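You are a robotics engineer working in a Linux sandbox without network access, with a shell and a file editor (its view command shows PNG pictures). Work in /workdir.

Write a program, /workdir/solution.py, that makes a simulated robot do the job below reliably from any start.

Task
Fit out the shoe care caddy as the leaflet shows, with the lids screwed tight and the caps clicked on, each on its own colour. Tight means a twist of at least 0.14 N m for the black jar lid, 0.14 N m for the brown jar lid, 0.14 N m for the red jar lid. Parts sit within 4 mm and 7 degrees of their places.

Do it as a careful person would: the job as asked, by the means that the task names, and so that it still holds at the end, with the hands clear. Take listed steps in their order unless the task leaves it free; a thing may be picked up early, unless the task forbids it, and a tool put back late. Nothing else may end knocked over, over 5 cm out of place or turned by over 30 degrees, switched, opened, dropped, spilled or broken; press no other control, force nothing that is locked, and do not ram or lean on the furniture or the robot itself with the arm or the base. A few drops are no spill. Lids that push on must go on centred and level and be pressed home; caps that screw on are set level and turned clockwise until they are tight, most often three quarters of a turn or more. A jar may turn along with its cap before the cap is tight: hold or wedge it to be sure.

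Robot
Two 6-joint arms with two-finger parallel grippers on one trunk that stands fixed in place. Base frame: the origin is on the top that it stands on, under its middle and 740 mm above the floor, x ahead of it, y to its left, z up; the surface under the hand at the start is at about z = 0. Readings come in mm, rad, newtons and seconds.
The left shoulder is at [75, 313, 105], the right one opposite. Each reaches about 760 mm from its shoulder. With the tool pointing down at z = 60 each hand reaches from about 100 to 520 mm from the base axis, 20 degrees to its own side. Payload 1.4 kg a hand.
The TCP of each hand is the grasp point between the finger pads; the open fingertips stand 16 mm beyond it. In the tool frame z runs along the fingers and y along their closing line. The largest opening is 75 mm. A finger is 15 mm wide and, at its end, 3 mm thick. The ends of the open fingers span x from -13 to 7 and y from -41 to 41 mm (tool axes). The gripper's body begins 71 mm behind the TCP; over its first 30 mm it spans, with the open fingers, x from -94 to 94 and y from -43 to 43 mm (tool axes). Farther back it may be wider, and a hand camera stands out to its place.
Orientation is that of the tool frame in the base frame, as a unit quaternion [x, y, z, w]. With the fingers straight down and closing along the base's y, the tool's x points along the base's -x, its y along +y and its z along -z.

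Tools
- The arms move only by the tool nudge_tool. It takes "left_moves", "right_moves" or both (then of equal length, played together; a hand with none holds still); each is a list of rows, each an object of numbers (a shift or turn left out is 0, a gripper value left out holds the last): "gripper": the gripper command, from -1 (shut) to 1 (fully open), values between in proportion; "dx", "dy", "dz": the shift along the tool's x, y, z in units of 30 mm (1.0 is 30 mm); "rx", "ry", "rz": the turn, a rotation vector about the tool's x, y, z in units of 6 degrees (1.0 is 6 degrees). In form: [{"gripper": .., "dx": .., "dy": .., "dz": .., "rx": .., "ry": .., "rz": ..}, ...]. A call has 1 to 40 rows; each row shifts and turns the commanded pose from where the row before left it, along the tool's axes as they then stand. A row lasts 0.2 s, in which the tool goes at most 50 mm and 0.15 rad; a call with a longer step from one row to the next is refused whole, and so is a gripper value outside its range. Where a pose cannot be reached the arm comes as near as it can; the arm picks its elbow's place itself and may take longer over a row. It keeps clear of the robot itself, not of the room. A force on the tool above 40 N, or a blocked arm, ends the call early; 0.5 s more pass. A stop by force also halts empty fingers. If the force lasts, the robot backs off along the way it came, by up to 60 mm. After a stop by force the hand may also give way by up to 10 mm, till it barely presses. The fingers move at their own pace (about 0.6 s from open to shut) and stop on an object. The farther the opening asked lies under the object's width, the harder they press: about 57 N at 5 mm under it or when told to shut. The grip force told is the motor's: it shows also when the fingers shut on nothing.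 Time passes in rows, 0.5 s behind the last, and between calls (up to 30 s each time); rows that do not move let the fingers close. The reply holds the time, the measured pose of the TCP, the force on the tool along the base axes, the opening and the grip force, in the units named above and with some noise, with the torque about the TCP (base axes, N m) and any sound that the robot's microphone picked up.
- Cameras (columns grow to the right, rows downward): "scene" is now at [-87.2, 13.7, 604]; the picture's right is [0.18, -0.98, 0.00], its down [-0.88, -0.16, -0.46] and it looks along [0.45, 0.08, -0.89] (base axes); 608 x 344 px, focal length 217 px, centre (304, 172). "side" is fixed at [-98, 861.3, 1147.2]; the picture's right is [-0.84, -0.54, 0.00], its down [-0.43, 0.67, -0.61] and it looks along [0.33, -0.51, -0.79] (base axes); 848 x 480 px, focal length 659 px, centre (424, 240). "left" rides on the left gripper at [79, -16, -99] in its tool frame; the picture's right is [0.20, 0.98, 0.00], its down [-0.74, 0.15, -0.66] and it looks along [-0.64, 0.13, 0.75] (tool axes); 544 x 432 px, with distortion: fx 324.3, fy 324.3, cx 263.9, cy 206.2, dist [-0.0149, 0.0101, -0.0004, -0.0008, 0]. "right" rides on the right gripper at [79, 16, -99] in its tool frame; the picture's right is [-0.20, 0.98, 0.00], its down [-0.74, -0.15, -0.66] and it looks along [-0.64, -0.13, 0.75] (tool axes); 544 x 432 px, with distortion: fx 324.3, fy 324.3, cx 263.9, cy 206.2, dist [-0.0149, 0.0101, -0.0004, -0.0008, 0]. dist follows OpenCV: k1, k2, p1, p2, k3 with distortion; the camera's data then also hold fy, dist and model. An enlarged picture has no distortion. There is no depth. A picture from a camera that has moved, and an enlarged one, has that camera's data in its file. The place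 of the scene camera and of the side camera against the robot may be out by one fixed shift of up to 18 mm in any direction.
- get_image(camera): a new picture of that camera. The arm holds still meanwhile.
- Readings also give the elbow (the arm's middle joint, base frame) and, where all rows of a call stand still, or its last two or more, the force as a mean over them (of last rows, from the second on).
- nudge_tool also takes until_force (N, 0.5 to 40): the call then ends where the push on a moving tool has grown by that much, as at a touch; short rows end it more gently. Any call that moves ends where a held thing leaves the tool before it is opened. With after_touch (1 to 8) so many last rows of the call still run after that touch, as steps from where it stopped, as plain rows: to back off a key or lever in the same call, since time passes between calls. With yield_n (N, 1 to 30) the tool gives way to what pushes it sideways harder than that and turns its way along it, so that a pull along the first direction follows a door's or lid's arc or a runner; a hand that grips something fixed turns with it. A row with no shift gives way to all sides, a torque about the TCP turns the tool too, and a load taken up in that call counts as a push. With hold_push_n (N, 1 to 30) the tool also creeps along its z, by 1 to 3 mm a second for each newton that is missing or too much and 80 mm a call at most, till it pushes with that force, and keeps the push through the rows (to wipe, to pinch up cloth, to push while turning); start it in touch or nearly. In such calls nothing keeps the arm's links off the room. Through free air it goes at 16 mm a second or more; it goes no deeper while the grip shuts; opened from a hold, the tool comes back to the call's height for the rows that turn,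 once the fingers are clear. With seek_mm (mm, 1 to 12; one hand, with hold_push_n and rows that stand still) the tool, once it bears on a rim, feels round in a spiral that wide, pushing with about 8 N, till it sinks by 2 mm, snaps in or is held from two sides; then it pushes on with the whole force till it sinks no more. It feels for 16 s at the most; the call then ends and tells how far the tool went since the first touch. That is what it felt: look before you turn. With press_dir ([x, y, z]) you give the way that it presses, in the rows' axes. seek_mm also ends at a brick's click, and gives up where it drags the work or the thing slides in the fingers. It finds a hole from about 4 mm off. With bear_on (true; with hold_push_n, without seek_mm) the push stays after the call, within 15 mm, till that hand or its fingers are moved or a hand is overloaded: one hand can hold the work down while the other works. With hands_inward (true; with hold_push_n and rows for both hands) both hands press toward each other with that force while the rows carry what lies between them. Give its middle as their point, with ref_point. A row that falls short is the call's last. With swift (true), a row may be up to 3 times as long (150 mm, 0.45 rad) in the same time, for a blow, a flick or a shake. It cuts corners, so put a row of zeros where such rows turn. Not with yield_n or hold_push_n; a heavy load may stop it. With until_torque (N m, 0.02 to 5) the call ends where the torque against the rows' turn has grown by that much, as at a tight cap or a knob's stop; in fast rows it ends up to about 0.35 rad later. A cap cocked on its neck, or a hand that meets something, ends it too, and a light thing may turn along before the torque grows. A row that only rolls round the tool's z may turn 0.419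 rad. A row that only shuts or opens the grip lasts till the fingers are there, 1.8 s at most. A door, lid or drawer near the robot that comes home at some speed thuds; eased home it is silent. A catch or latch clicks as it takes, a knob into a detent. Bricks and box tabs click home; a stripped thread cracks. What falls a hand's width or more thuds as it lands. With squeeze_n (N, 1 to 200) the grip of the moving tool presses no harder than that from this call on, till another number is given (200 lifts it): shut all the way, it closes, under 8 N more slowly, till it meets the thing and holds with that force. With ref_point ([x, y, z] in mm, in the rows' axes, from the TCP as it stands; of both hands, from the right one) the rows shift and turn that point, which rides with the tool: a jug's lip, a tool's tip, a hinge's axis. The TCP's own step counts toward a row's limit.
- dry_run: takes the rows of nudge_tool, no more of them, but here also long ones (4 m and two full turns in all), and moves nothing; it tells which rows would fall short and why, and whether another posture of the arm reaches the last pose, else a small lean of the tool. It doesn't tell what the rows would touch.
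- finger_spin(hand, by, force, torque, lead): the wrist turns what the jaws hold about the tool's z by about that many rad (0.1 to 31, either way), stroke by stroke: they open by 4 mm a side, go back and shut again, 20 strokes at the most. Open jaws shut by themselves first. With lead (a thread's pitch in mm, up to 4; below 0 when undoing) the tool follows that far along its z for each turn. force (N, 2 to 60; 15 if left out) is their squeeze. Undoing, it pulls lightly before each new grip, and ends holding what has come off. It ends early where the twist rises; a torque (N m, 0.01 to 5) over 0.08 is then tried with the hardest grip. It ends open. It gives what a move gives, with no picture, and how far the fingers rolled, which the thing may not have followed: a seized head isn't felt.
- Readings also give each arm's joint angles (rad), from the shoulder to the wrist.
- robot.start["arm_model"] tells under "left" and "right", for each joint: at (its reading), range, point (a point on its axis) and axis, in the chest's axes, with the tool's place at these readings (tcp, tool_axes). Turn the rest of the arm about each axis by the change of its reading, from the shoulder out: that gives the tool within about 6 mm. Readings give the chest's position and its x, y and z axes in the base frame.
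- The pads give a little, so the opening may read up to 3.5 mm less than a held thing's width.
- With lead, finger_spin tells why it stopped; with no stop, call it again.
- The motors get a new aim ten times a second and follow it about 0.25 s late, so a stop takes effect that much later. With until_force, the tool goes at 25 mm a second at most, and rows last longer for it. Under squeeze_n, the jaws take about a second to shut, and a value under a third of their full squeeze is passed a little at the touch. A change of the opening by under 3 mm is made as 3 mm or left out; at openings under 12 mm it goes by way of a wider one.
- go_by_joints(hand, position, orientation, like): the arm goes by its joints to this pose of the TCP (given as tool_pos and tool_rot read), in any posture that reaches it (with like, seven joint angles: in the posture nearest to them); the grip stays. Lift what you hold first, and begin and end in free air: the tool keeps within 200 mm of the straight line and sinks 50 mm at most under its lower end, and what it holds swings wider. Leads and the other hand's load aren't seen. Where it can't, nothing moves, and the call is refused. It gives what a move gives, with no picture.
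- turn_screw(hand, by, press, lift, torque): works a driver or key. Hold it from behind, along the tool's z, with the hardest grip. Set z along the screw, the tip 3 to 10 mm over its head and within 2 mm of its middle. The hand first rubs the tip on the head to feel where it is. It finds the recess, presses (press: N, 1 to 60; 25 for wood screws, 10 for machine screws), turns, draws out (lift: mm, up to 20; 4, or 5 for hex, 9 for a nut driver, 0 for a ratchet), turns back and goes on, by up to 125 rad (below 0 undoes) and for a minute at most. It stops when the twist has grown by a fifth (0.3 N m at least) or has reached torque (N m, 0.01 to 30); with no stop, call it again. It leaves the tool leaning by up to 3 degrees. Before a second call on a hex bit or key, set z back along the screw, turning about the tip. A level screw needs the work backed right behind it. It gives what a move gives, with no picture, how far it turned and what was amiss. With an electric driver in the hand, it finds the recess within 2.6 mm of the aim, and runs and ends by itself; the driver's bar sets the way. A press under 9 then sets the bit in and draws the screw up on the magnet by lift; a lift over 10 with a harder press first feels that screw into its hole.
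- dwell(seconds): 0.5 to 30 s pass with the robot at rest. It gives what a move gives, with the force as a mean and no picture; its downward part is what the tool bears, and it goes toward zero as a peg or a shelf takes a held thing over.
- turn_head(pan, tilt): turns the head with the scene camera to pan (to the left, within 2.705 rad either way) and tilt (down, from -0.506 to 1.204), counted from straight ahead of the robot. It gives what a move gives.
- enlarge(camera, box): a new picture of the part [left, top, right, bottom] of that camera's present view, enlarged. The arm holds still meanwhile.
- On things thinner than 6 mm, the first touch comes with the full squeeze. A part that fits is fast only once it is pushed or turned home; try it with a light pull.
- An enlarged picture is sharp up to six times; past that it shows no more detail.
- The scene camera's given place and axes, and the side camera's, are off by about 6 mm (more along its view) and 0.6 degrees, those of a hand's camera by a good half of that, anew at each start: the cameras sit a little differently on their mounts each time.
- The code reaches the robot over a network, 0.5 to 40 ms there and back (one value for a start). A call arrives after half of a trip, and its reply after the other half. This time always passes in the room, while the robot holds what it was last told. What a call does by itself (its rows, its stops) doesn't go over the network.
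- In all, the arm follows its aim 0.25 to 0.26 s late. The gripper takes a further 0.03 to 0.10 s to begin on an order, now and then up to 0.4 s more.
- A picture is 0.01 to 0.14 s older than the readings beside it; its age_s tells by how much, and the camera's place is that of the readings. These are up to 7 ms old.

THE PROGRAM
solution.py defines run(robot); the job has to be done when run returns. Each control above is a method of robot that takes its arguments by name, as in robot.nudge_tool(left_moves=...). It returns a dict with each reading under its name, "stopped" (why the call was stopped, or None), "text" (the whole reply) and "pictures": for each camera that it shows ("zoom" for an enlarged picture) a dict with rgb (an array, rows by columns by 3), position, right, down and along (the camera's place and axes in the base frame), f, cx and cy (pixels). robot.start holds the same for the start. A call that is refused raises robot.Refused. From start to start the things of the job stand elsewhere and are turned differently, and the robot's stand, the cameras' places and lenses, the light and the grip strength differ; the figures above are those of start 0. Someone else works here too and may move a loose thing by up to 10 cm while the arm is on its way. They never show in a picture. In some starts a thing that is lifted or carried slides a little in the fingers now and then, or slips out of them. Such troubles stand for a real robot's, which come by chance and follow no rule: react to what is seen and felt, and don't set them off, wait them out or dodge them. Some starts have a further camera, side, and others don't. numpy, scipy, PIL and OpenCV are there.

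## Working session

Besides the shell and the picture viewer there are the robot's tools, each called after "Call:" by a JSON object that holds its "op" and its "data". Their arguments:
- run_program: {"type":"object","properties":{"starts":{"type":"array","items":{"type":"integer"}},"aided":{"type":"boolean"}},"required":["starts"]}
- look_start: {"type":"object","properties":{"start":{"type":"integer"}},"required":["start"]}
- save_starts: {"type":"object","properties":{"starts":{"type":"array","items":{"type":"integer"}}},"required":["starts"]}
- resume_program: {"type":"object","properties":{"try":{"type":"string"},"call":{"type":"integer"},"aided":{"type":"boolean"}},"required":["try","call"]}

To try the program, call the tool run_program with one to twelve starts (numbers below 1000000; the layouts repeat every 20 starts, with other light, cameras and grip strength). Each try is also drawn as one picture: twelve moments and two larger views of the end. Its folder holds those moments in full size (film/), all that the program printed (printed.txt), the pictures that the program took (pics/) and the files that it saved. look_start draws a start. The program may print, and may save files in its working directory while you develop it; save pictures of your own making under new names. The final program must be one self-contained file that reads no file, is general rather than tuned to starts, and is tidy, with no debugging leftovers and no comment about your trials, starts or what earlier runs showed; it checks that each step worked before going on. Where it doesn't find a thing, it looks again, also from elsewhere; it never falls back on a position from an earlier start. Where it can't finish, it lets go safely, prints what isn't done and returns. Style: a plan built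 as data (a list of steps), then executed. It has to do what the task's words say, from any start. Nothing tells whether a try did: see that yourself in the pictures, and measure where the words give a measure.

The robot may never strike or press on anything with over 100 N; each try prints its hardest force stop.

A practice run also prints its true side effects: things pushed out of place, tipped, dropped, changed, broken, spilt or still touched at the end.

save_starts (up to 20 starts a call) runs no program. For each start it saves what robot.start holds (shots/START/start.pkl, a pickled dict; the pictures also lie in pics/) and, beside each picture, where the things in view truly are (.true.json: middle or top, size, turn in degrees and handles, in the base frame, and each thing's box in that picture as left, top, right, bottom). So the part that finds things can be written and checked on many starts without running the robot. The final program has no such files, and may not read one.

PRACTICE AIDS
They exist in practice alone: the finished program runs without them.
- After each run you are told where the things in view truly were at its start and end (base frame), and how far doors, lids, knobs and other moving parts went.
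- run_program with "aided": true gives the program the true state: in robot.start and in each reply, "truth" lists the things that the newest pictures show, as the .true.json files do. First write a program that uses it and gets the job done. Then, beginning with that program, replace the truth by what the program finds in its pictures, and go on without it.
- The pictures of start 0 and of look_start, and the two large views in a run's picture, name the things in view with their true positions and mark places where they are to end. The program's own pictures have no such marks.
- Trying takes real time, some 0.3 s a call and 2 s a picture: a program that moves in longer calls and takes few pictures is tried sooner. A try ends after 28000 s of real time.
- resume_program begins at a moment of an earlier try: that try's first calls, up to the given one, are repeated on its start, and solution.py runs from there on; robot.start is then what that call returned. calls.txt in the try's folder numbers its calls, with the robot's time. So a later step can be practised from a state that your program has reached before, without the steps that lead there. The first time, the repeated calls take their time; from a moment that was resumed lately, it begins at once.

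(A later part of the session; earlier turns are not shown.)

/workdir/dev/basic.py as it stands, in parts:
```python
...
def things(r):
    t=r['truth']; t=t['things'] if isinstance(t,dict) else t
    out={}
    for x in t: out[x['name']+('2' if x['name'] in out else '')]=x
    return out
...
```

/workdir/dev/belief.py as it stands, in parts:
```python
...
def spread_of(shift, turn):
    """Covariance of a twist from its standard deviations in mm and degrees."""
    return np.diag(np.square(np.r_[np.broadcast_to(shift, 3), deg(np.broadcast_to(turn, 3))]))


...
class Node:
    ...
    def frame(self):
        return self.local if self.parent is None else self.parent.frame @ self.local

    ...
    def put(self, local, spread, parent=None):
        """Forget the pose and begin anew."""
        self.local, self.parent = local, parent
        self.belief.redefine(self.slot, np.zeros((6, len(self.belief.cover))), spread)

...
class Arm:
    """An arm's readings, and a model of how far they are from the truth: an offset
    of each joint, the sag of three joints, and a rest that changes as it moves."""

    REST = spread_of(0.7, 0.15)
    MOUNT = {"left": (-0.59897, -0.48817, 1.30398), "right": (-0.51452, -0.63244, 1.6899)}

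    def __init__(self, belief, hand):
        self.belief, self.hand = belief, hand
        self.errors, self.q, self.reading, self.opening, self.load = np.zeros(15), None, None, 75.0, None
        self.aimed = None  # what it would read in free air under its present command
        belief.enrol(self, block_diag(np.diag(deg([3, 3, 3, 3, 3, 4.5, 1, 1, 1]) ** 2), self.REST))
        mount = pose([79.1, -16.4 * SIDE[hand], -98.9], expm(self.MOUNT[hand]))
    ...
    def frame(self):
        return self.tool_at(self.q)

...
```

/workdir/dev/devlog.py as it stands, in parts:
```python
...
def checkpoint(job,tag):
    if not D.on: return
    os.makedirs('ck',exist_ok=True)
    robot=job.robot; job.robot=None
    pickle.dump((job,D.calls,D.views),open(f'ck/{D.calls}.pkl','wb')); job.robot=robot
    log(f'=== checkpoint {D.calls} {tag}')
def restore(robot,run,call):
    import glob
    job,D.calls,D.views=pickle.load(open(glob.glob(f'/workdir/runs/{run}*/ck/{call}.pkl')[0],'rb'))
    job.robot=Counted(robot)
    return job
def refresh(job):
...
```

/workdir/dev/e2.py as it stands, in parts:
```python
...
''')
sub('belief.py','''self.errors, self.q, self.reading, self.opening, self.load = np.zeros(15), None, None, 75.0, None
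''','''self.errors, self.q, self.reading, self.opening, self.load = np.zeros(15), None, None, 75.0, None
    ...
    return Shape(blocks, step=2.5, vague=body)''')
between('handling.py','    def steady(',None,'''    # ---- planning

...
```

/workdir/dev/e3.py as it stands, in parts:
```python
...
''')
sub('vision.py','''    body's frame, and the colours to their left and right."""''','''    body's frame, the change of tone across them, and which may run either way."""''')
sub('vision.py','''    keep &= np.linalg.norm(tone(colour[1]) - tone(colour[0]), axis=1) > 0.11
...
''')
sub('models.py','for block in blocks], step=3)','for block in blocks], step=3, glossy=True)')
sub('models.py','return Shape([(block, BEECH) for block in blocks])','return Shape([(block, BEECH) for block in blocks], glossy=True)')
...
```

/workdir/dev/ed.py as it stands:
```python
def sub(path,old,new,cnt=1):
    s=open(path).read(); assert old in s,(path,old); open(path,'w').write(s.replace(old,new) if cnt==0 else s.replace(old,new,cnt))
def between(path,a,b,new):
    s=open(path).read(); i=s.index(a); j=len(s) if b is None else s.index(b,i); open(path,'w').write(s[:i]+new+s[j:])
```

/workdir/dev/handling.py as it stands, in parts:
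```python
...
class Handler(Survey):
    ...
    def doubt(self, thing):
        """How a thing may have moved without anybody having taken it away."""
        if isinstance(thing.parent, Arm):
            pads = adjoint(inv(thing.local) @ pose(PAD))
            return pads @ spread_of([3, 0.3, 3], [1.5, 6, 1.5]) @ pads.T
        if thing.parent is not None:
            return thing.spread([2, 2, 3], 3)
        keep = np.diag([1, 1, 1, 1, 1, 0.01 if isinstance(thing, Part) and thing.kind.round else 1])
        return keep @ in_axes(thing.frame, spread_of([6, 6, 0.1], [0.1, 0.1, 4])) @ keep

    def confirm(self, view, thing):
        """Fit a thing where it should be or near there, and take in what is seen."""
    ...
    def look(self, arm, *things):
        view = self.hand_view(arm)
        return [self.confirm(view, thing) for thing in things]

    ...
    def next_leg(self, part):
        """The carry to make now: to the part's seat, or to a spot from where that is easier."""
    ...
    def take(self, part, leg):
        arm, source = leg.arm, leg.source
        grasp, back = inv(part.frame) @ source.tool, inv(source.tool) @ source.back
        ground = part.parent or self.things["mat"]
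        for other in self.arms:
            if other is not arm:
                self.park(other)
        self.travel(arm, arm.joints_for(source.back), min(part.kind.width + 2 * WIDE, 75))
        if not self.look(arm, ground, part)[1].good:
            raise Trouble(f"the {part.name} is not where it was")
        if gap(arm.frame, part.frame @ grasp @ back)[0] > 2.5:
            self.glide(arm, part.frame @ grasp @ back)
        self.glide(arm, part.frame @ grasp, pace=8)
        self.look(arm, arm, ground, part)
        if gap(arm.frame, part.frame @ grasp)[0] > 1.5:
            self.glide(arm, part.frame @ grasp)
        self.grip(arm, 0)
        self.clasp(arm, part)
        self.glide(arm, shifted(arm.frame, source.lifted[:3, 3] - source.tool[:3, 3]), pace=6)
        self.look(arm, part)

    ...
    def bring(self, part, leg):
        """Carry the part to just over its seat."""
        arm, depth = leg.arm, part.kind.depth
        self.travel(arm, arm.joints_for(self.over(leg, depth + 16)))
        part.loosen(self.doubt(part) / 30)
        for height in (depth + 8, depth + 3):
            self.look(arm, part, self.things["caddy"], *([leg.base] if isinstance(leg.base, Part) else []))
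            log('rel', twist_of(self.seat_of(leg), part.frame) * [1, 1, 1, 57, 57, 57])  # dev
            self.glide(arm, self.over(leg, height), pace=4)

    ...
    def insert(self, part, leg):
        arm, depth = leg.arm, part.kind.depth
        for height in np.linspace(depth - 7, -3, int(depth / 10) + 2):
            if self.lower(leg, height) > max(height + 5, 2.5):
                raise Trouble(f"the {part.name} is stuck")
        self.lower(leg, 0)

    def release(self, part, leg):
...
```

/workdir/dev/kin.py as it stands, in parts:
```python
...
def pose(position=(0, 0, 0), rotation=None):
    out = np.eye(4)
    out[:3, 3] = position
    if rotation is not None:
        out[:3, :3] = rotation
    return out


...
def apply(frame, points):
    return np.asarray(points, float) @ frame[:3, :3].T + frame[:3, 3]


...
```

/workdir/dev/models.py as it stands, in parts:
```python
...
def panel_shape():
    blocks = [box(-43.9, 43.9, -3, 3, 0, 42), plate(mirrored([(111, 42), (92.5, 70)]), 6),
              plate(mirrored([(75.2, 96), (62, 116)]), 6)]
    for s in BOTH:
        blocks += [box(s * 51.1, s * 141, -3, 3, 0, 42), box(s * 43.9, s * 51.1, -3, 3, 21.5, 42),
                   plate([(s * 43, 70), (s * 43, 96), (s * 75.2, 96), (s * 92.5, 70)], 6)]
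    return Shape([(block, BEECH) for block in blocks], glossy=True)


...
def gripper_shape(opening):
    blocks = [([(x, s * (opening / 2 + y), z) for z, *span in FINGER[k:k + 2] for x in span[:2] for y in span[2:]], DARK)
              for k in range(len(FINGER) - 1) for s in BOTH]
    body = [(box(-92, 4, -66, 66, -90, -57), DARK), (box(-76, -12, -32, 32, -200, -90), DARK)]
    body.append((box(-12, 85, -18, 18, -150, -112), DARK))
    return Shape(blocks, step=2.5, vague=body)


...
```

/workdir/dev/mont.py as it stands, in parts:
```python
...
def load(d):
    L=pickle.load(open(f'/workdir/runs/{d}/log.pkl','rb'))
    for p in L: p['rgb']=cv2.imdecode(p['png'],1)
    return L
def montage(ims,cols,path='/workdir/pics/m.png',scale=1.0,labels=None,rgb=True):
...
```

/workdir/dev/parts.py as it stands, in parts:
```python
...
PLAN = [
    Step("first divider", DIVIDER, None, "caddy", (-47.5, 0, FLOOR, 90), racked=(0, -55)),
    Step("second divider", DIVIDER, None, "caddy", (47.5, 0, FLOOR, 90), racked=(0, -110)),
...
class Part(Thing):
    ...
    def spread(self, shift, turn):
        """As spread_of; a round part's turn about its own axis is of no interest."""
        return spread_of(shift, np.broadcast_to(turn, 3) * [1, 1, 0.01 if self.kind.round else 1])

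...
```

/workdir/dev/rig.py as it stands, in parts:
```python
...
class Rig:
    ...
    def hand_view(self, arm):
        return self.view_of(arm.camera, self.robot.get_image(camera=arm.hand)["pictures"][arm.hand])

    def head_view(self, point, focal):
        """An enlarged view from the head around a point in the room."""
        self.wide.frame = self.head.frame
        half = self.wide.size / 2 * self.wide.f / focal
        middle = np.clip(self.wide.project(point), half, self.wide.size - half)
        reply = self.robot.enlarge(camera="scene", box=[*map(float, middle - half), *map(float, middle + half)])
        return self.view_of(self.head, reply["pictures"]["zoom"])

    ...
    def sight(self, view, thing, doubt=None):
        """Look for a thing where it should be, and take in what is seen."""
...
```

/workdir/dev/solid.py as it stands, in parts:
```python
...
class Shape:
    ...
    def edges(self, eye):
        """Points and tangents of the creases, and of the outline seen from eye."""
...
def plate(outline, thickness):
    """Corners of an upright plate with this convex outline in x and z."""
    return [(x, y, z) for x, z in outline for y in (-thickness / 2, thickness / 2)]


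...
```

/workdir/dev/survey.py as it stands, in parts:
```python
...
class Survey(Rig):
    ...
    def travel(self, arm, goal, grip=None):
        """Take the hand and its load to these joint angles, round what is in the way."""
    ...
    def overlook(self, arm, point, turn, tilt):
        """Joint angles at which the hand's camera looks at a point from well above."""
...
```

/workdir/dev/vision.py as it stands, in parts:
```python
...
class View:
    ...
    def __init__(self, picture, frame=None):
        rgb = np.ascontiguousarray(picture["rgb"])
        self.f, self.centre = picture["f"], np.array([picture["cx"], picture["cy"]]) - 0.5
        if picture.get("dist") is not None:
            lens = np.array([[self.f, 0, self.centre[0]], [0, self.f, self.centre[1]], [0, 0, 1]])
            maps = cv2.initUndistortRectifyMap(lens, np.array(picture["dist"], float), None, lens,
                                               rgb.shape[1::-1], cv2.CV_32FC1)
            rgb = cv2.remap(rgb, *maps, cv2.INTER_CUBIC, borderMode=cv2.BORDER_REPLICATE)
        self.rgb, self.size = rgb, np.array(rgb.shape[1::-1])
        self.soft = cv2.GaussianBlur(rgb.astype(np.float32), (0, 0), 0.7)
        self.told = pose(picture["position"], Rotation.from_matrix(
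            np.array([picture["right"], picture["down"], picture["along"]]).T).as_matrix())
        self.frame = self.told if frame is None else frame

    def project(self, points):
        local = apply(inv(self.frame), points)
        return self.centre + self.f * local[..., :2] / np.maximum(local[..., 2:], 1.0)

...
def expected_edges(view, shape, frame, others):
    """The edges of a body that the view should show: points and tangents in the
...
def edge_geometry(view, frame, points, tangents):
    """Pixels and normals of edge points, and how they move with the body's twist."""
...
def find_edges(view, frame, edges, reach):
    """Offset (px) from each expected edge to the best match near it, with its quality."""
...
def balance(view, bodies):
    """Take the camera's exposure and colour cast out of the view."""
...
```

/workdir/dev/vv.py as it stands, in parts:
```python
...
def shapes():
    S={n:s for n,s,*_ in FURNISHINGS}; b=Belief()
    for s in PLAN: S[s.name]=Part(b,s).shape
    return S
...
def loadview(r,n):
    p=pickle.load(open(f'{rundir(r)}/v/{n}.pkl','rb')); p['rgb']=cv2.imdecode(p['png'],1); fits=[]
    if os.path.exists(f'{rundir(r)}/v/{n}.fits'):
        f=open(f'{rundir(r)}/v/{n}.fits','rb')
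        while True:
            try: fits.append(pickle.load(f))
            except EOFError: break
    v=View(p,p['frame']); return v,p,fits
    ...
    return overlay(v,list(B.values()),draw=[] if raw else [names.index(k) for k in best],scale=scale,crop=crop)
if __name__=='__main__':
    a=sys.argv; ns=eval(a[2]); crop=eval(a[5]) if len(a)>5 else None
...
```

View /workdir/pics/m.png

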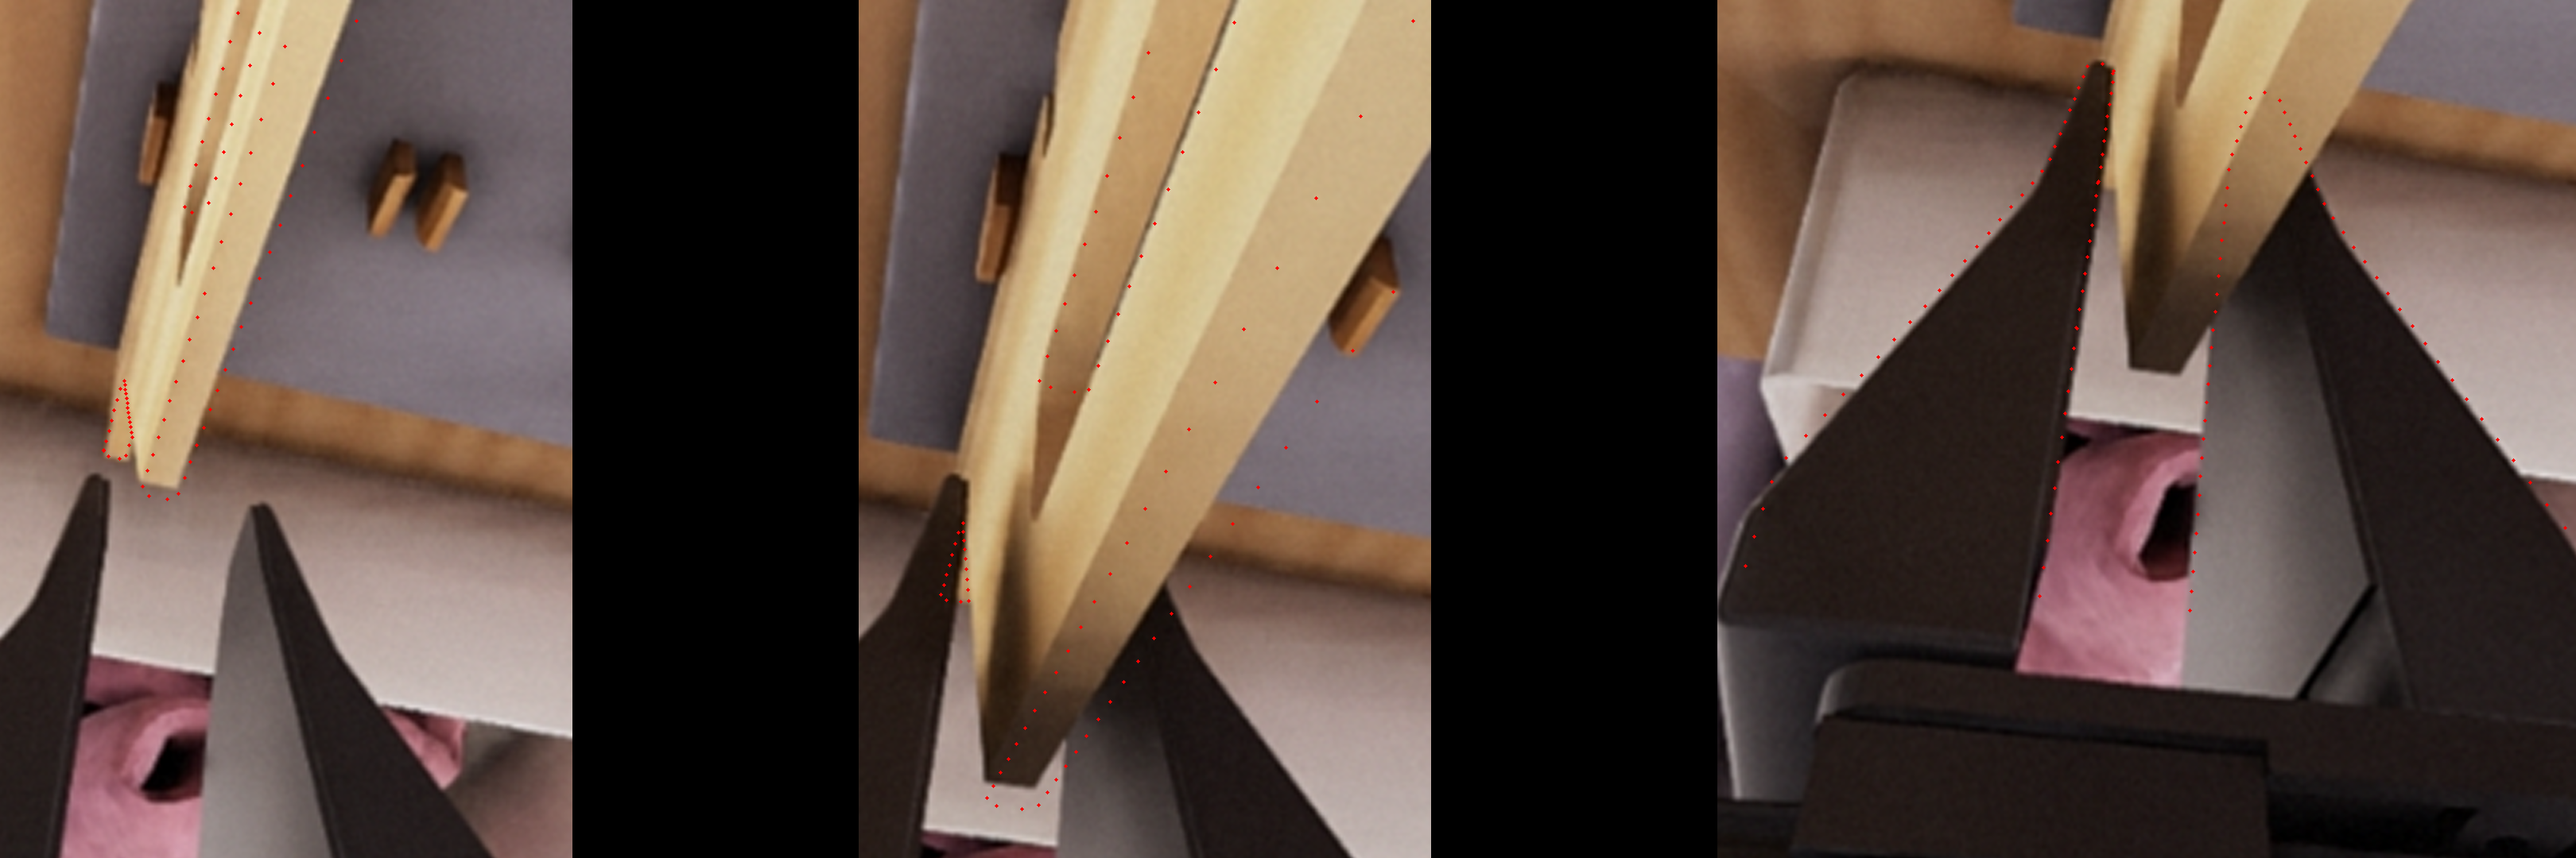

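```bash
cd /workdir/dev; cat > ../solution.py <<'EOF'
import os
os.environ['OMP_NUM_THREADS']='1'
import sys
sys.path.insert(0,'/workdir/dev')
from handling import *
def run(robot):
    s=refresh(restore(robot,'013_start12',23))
    for a in s.arms: a.aimed=a.reading
    rack=s.things['rack']
    for p in ([0,0,60],[0,-177,50]):
        v=s.head_view(apply(rack.frame,p),1300); s.sight(v,rack)
    arm=s.arms[0]
    for point,turn,tilt in (([0,0,90],0,0),([0,0,90],-40,10),([0,-55,60],-20,-10)):
        q=s.overlook(arm,apply(rack.frame,point),turn,tilt)
        if q is not None:
            s.travel(arm,q); v=s.hand_view(arm); s.sight(v,rack)
EOF
```

```text
(no output)
```

Call:
{"op": "resume_program", "data": {"try": "runs/013_start12", "call": 23}}

```text
start 12: the program ran to its end; ended at 105 s after 4 calls; force stops 0; side effects: none; picture: runs/018_start12/film.png
truly, at the start (base frame, mm): shoe care caddy middle [330.0, 9.0, 25.0], turned -96.0 degrees; slotted divider middle [337.0, 333.0, 29.0], turned -90.0 degrees; slotted divider middle [282.0, 333.0, 29.0], turned -90.0 degrees; handle panel middle [392.0, 333.0, 66.0], turned -90.0 degrees; black dauber middle [215.0, 368.0, 64.0], turned -90.0 degrees; brown dauber middle [215.0, 298.0, 64.0], turned -90.0 degrees; red dauber middle [215.0, 438.0, 64.0], turned -90.0 degrees; shoe horn middle [215.0, 233.0, 64.0], turned -90.0 degrees; black polish jar middle [293.0, -210.0, 31.0], turned -90.0 degrees; brown polish jar middle [293.0, -293.0, 31.0], turned -90.0 degrees; red polish jar middle [280.0, -363.0, 31.0], turned 16.0 degrees; white cleaner bottle middle [378.0, -323.0, 55.0], turned -90.0 degrees; blue gloss bottle middle [374.0, -394.0, 55.0], turned 24.0 degrees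; black jar lid middle [170.0, -284.0, 15.0], turned -80.0 degrees; brown jar lid middle [193.0, -382.0, 16.0], turned -156.0 degrees; red jar lid middle [210.0, -210.0, 16.0], turned -90.0 degrees
truly, at the end (base frame, mm): shoe care caddy middle [330.0, 9.0, 25.0], turned -96.0 degrees; slotted divider middle [337.0, 333.0, 29.0], turned -90.0 degrees; slotted divider middle [282.0, 333.0, 29.0], turned -90.0 degrees; handle panel middle [392.0, 333.0, 66.0], turned -90.0 degrees; black dauber middle [215.0, 368.0, 64.0], turned -90.0 degrees; brown dauber middle [215.0, 298.0, 64.0], turned -90.0 degrees; red dauber middle [215.0, 438.0, 64.0], turned -90.0 degrees; shoe horn middle [215.0, 233.0, 64.0], turned -90.0 degrees; black polish jar middle [293.0, -210.0, 31.0], turned -90.0 degrees; brown polish jar middle [293.0, -293.0, 31.0], turned -90.0 degrees; red polish jar middle [280.0, -363.0, 31.0], turned 16.0 degrees; white cleaner bottle middle [378.0, -323.0, 55.0], turned -90.0 degrees; blue gloss bottle middle [374.0, -394.0, 55.0], turned 24.0 degrees; black jar lid middle [170.0, -284.0, 15.0], turned -80.0 degrees; brown jar lid middle [193.0, -382.0, 16.0], turned -156.0 degrees; red jar lid middle [210.0, -210.0, 16.0], turned -90.0 degrees
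```

```bash
cd /workdir/dev; ./lg 018; cat > s6.py <<'EOF'
from vv import *
S=shapes(); ims=[]
def wire(v,bodies,crop,k):
    im=cv2.resize(v.rgb,None,fx=k,fy=k,interpolation=cv2.INTER_CUBIC)[crop[1]*k:crop[3]*k,crop[0]*k:crop[2]*k].copy()
    for shape,fr in bodies:
        px=v.project(apply(fr,shape.edges(apply(inv(fr),v.frame[:3,3]))[0]))
        for q in px: cv2.circle(im,tuple((((q+0.5-crop[:2])*k-0.5)*16).astype(int)),20,(255,0,0),-1,cv2.LINE_AA,4)
    return im
if __name__=='__main__':
  for n,names in ((16,['handle panel','first divider']),(17,['shoe horn','brown dauber','red dauber'])):
    v,p,fits=loadview('018',n)
    rack=[v.frame@f[1] for f in fits if f[0]=='rack'][-1]
    ims.append(wire(v,[(S[s.name],rack@pose([*s.racked,8])) for s in PLAN if s.name in names],(0,0,608,344),3))
  montage(ims,1)
EOF
OMP_NUM_THREADS=1 python s6.py
```

```text
view 16 #24 cam=[-88.77 7.39 628.12] f=1300
 fit v16 rack: share 0.90 n 167 blur 0.5 d [-0.36 0.09 -0.42] [-0.03 -0.06 0.11] chi 1.7
view 17 #25 cam=[-88.8 7.19 628.01] f=1300
 fit v17 rack: share 0.84 n 445 blur 0.4 d [0.04 -0.06 0.] [0.05 -0.02 0.05] chi 1.5
#26 t=105.0 l n=20 tool=[209.49 285.01 179.44] F=[0.2 0.8 0.3] M=[-0.03 0.04 0.01] w=75.0 ff=0.1 
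view 18 #27 cam=[122.41 257.19 261.68] f=324
 fit v18 rack: share 0.71 n 426 blur 3.0 d [-5.02 -0.5 2.58] [-0.01 0.82 -0.21] chi 4.2
```

View /workdir/pics/m.png

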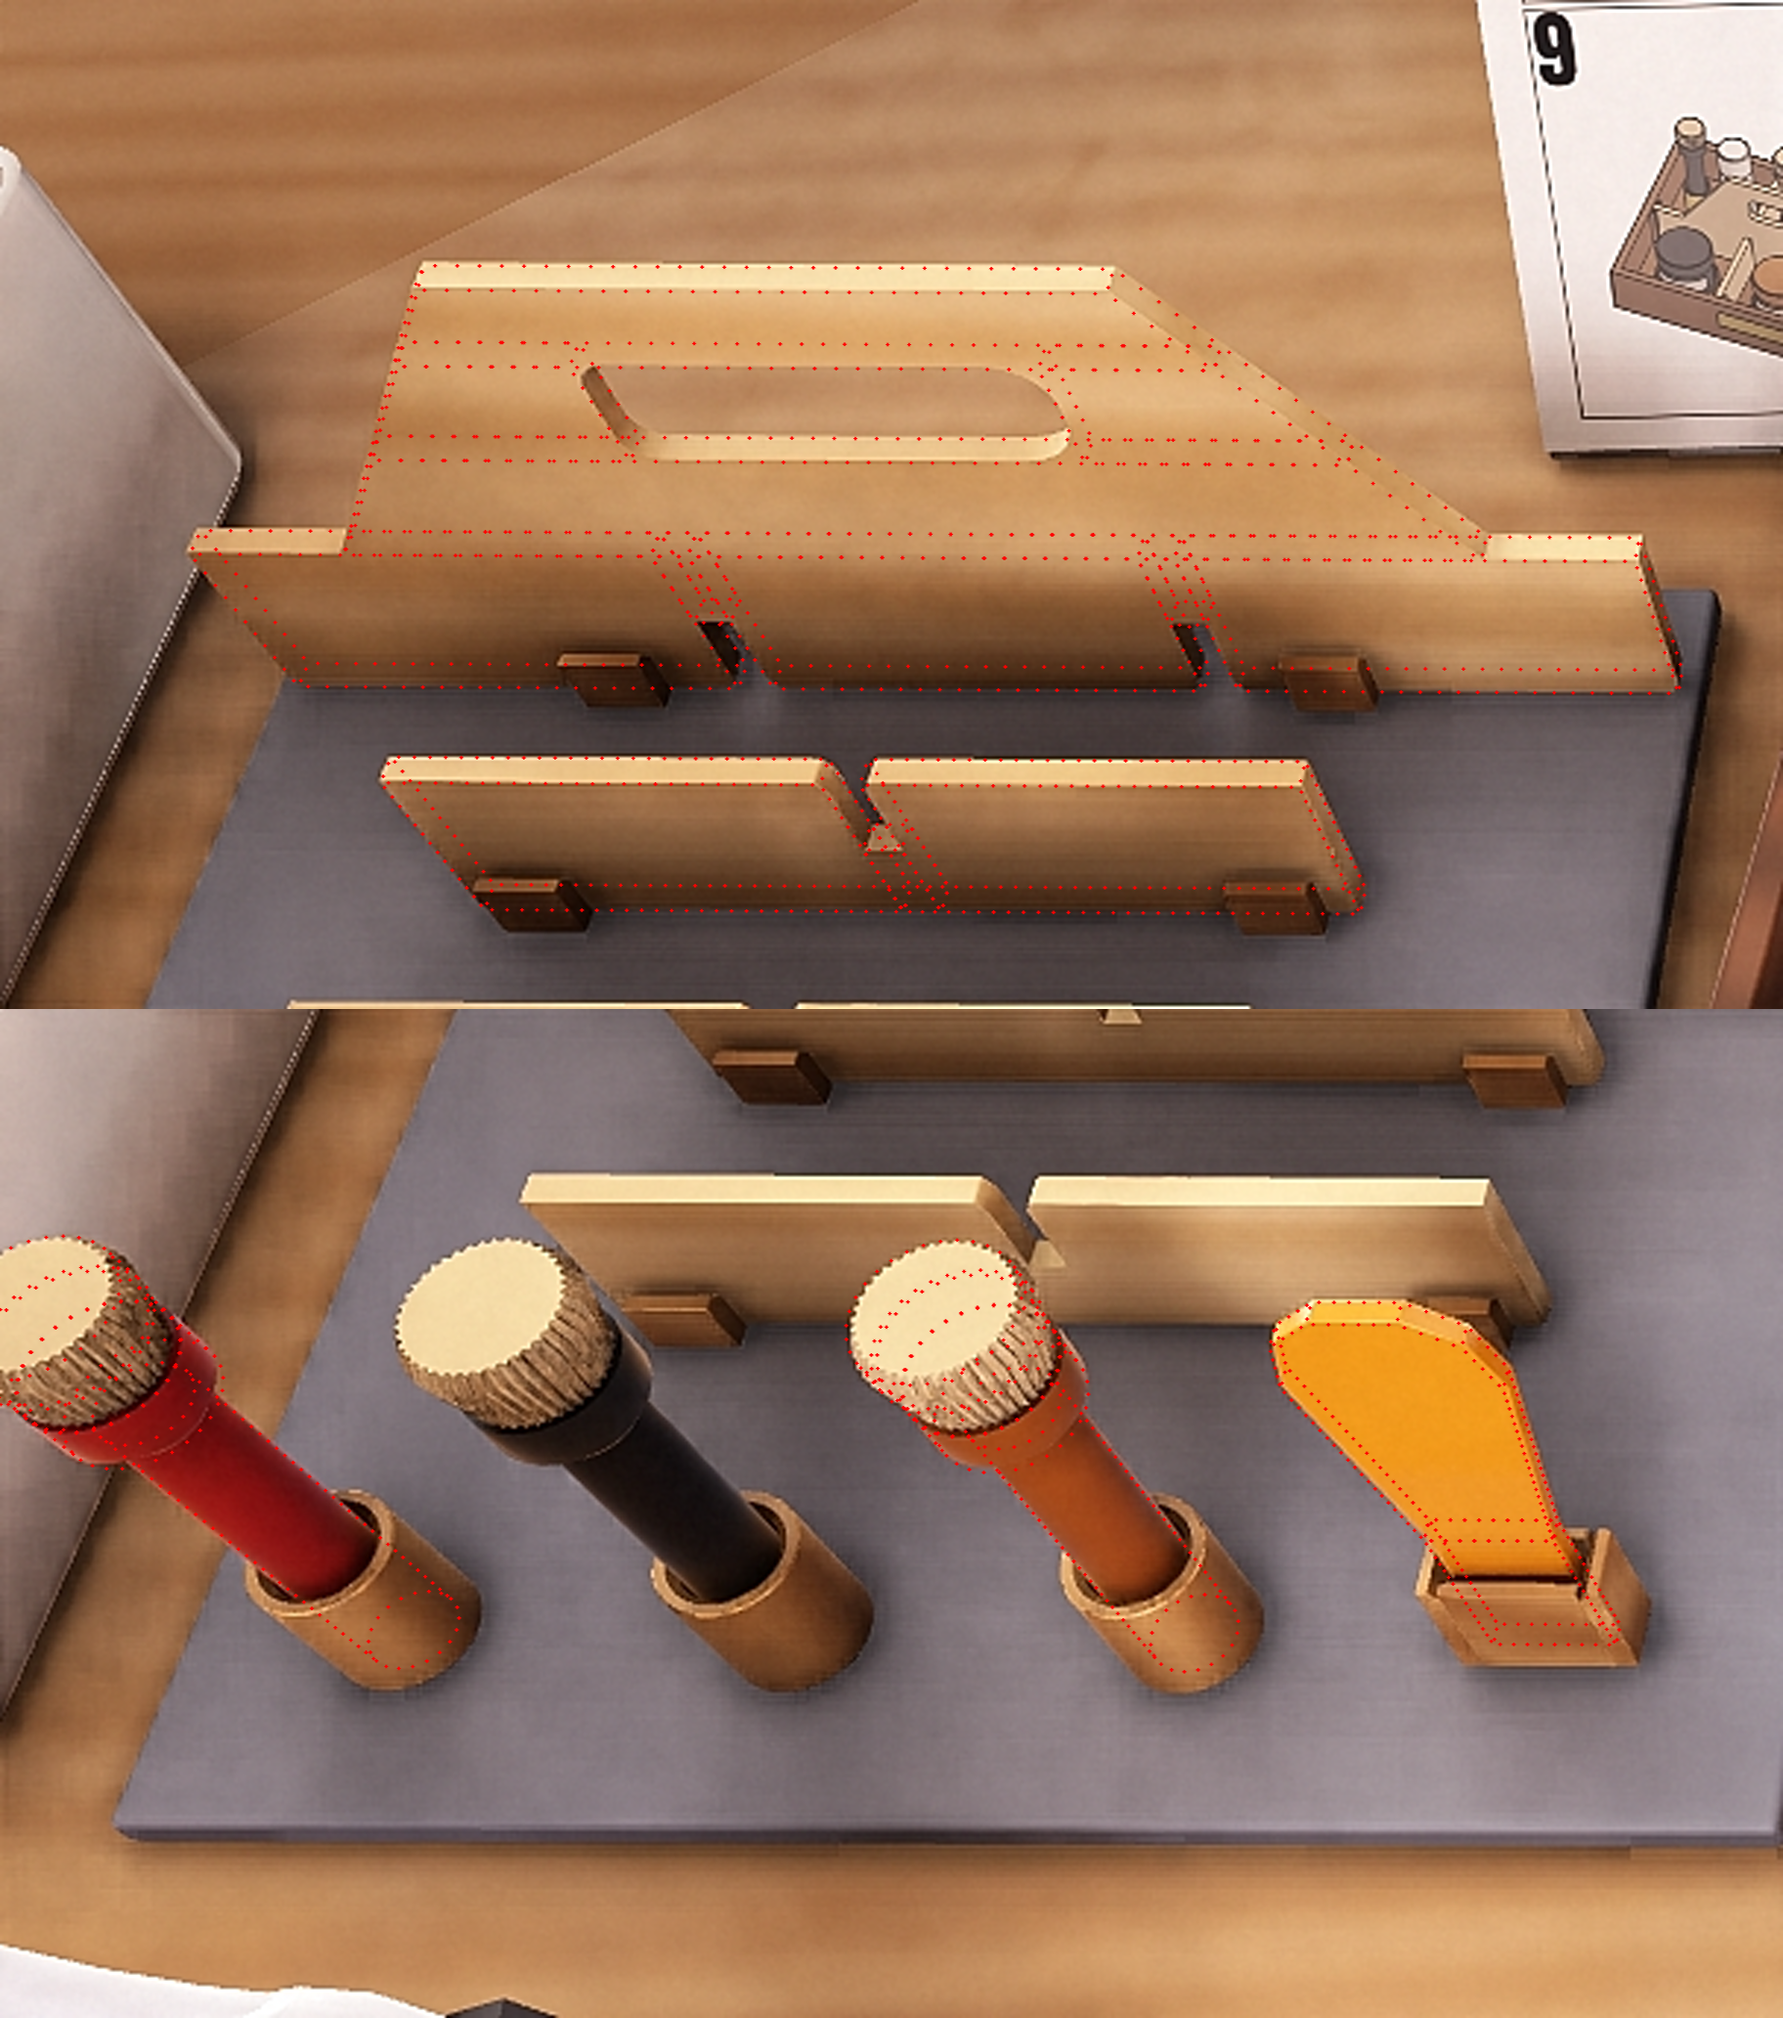

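```bash
cd /workdir/dev; cat > s7.py <<'EOF'
from vv import *
import re
S=shapes()
def lens(run,ns,name='caddy'):
    V=[]
    for n in ns:
        v,p,fits=loadview(run,n)
        F=[f for f in fits if f[0]==name and f[2]>0.55 and f[3]>300]
        if not F: continue
        B={k:(S[k],f) for k,f in p['things'].items() if k!=name}
        for h,(f,o,_) in p['arms'].items(): B[h]=(gripper_shape(round(o)),f)
        fr=v.frame@F[-1][1]; balance(v,[(S[name],fr),*B.values()])
        e=expected_edges(v,S[name],fr,list(B.values()))
        found,q,J=find_edges(v,fr,e,2); px,nrm,_=edge_geometry(v,fr,e[0],e[1])
        r=(px-v.centre)/v.f
        L=np.c_[((px-v.centre)*nrm).sum(1),nrm,((px-v.centre)*nrm).sum(1)*(r*r).sum(1)]
        w=q/(1+(found/0.6)**2)
        A=np.c_[J,L[:,:1]]
        for _ in range(4):
            H=A.T@(w[:,None]*A); x=np.linalg.solve(H,A.T@(w*found)); res=found-A@x; w=q/(1+(res/0.5)**2)**2
        # marginalise pose
        Hj=J.T@(w[:,None]*J); P=lambda y:y-J@np.linalg.solve(Hj,J.T@(w[:,None]*y))
        Lm=P(L); fm=P(found[:,None])[:,0]; V.append((Lm.T@(w[:,None]*Lm),Lm.T@(w*fm)))
        print(run,n,'f',round(v.f,1),'df/f %.4f +- %.4f'%(x[6],0.3*np.sqrt(np.linalg.inv(H)[6,6])),'rms %.2f'%np.sqrt((w*res**2).sum()/w.sum()),'n',len(w))
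    H=sum(v[0] for v in V); g=sum(v[1] for v in V); print('   joint f,cx,cy,k1',np.linalg.solve(H,g).round(4).tolist(),'f only',(g[0]/H[0,0]).round(4))
np.set_printoptions(precision=4)
lens('013',[11,12]); lens('016',[19,20,21,25,27]); lens('013',[14,15]); lens('011_start11',[11,12,13]); lens('014',[21])
EOF
OMP_NUM_THREADS=1 python s7.py
```

```text
013 11 f 324.3 df/f -0.0015 +- 0.0017 rms 0.27 n 983
013 12 f 324.3 df/f 0.0017 +- 0.0012 rms 0.29 n 1018
   joint f,cx,cy,k1 [0.0012, -0.196, -0.0319, 0.0011] f only 0.0011
016 19 f 324.3 df/f -0.0010 +- 0.0017 rms 0.30 n 708
016 20 f 324.3 df/f 0.0021 +- 0.0015 rms 0.28 n 723
016 21 f 324.3 df/f 0.0009 +- 0.0008 rms 0.29 n 764
016 25 f 324.3 df/f 0.0004 +- 0.0011 rms 0.25 n 795
016 27 f 324.3 df/f 0.0013 +- 0.0006 rms 0.27 n 882
   joint f,cx,cy,k1 [0.0003, 0.2922, -0.1761, -0.0005] f only 0.0009
013 14 f 324.3 df/f 0.0058 +- 0.0011 rms 0.29 n 1037
013 15 f 324.3 df/f 0.0029 +- 0.0017 rms 0.28 n 993
   joint f,cx,cy,k1 [0.0067, 0.309, 0.6709, -0.0016] f only 0.0051
011_start11 11 f 324.3 df/f -0.0040 +- 0.0011 rms 0.26 n 1251
011_start11 12 f 324.3 df/f -0.0011 +- 0.0024 rms 0.23 n 882Traceback (most recent call last):
  File "/workdir/dev/s7.py", line 27, in <module>
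    lens('013',[11,12]); lens('016',[19,20,21,25,27]); lens('013',[14,15]); lens('011_start11',[11,12,13]); lens('014',[21])
                                                                            ~~~~^^^^^^^^^^^^^^^^^^^^^^^^^^
  File "/workdir/dev/s7.py", line 7, in lens
    v,p,fits=loadview(run,n)
             ~~~~~~~~^^^^^^^
  File "/workdir/dev/vv.py", line 12, in loadview
    p=pickle.load(open(f'{rundir(r)}/v/{n}.pkl','rb')); p['rgb']=cv2.imdecode(p['png'],1); fits=[]
                  ~~~~^^^^^^^^^^^^^^^^^^^^^^^^^^^^^^^
FileNotFoundError: [Errno 2] No such file or directory: '/workdir/runs/011_start11/v/13.pkl'
```

```bash
cd /workdir/dev; cat > e4.py <<'EOF'
from ed import *
sub('belief.py','REST = spread_of(0.7, 0.15)','REST = spread_of(1.2, 0.25)')
sub('models.py','''plate([(s * 43, 70), (s * 43, 96), (s * 75.2, 96), (s * 92.5, 70)], 6)]''','''plate([(s * 42.5, 70), (s * 42.5, 96), (s * 75.2, 96), (s * 92.5, 70)], 6)]
        for z, t in ((70, 1), (96, -1)):
            blocks += [plate([(s * 42.5, z), (s * (42.5 - a), z + t * b), (s * 39.8, z + t * 2.7)], 6)
                       for a, b in ((8, 0), (0, 8))]''')
sub('handling.py','''        if thing.parent is not None:
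            return thing.spread([2, 2, 3], 3)
''','''        if thing.parent is self.things["rack"]:
            return thing.spread([1, 1, 0.1], 1.5)
        if thing.parent is not None:
            return thing.spread([2, 2, 3], 3)
''')
sub('handling.py','self.look(arm, arm, ground, part)','self.look(arm, ground, part)')
sub('handling.py','''        for height in (depth + 8, depth + 3):
            self.look(arm, part, self.things["caddy"], *([leg.base] if isinstance(leg.base, Part) else []))
''','''        things = [self.things["caddy"], part, *([leg.base] if isinstance(leg.base, Part) else [])]
        for height in (depth + 8, depth + 3):
            self.look(arm, *things)
            if height < depth + 5:
                view = self.head_view(part.frame[:3, 3], 1000 if part.kind.round else 800)
                for thing in things:
                    self.confirm(view, thing)
''')
sub('vision.py','lens = np.array([[self.f, 0, self.centre[0]], [0, self.f, self.centre[1]], [0, 0, 1]])\n            maps = cv2.initUndistortRectifyMap(lens, np.array(picture["dist"], float), None, lens,',
 'lens, plain = (np.array([[self.f, 0, self.centre[0]], [0, fy, self.centre[1]], [0, 0, 1]])\n                           for fy in (picture.get("fy") or self.f, self.f))\n            maps = cv2.initUndistortRectifyMap(lens, np.array(picture["dist"], float), None, plain,')
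EOF
python e4.py; python - <<'EOF'
import pickle
for n in (11,14):
    p=pickle.load(open(f'/workdir/runs/013_start12/v/{n}.pkl','rb')); print({k:v for k,v in p.items() if k in('f','fy','cx','cy','dist','age_s')})
EOF
cat > ../solution.py <<'EOF'
import os
os.environ['OMP_NUM_THREADS']='1'
import sys
sys.path.insert(0,'/workdir/dev')
from handling import *
def run(robot):
    s=refresh(restore(robot,'016_start12',70))
    for step in PLAN[:2]: s.things[step.name].local[2,3]=8
    p=s.things['handle panel']; p.put(p.local,p.spread([0.6,0.4,0.2],0.5),p.parent)
    for step in PLAN[2:7]:
        part=s.things[step.name]
        while True:
            leg=s.leg=s.next_leg(part)
            s.take(part,leg); s.bring(part,leg); checkpoint(s,'over '+part.name)
            if step.action!='insert' and leg.base: return
            s.insert(part,leg); s.release(part,leg); checkpoint(s,'done '+part.name)
            if leg.base: break
EOF
```

```text
{'f': 324.3, 'cx': 263.9, 'cy': 206.2, 'fy': 324.3, 'dist': array([-0.0149,  0.0101, -0.0004, -0.0008,  0.    ]), 'age_s': 0.117}
{'f': 324.3, 'cx': 263.9, 'cy': 206.2, 'fy': 324.3, 'dist': array([-0.0149,  0.0101, -0.0004, -0.0008,  0.    ]), 'age_s': 0.102}
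```

Call:
{"op": "resume_program", "data": {"try": "runs/016_start12", "call": 70, "aided": true}}

```text
start 12: the program crashed; ended at 259 s after 42 calls; force stops 0; side effects: jar black is still touched; picture: runs/019_start12/film.png
truly, at the start (base frame, mm): shoe care caddy middle [330.0, 9.0, 25.0], turned -96.0 degrees; slotted divider middle [337.0, 333.0, 29.0], turned -90.0 degrees; slotted divider middle [282.0, 333.0, 29.0], turned -90.0 degrees; handle panel middle [392.0, 333.0, 66.0], turned -90.0 degrees; black dauber middle [215.0, 368.0, 64.0], turned -90.0 degrees; brown dauber middle [215.0, 298.0, 64.0], turned -90.0 degrees; red dauber middle [215.0, 438.0, 64.0], turned -90.0 degrees; shoe horn middle [215.0, 233.0, 64.0], turned -90.0 degrees; black polish jar middle [293.0, -210.0, 31.0], turned -90.0 degrees; brown polish jar middle [293.0, -293.0, 31.0], turned -90.0 degrees; red polish jar middle [280.0, -363.0, 31.0], turned 16.0 degrees; white cleaner bottle middle [378.0, -323.0, 55.0], turned -90.0 degrees; blue gloss bottle middle [374.0, -394.0, 55.0], turned 24.0 degrees; black jar lid middle [170.0, -284.0, 15.0], turned -80.0 degrees; brown jar lid middle [193.0, -382.0, 16.0], turned -156.0 degrees; red jar lid middle [210.0, -210.0, 16.0], turned -90.0 degrees
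truly, at the end (base frame, mm): shoe care caddy middle [331.0, 9.0, 25.0], turned -96.0 degrees; slotted divider middle [336.0, 56.0, 29.0], turned 174.0 degrees; slotted divider middle [326.0, -38.0, 29.0], turned 174.0 degrees; handle panel middle [331.0, 9.0, 66.0], turned 84.0 degrees; black dauber middle [215.0, 368.0, 64.0], turned -90.0 degrees; brown dauber middle [215.0, 298.0, 64.0], turned -90.0 degrees; red dauber middle [215.0, 438.0, 64.0], turned -90.0 degrees; shoe horn middle [215.0, 233.0, 64.0], turned -90.0 degrees; black polish jar middle [295.0, 104.0, 41.0], turned -160.0 degrees; brown polish jar middle [293.0, -293.0, 31.0], turned -90.0 degrees; red polish jar middle [280.0, -363.0, 31.0], turned 16.0 degrees; white cleaner bottle middle [378.0, -323.0, 55.0], turned -90.0 degrees; blue gloss bottle middle [374.0, -394.0, 55.0], turned 24.0 degrees; black jar lid middle [170.0, -284.0, 15.0], turned -80.0 degrees; brown jar lid middle [193.0, -382.0, 16.0], turned -156.0 degrees; red jar lid middle [210.0, -210.0, 16.0], turned -90.0 degrees
Traceback (most recent call last):
  File "solution.py", line 16, in run
    s.insert(part,leg); s.release(part,leg); checkpoint(s,'done '+part.name)
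    ~~~~~~~~^^^^^^^^^^
  File "/workdir/dev/handling.py", line 157, in insert
    raise Trouble(f"the {part.name} is stuck")
rig.Trouble: the black jar is stuck
```

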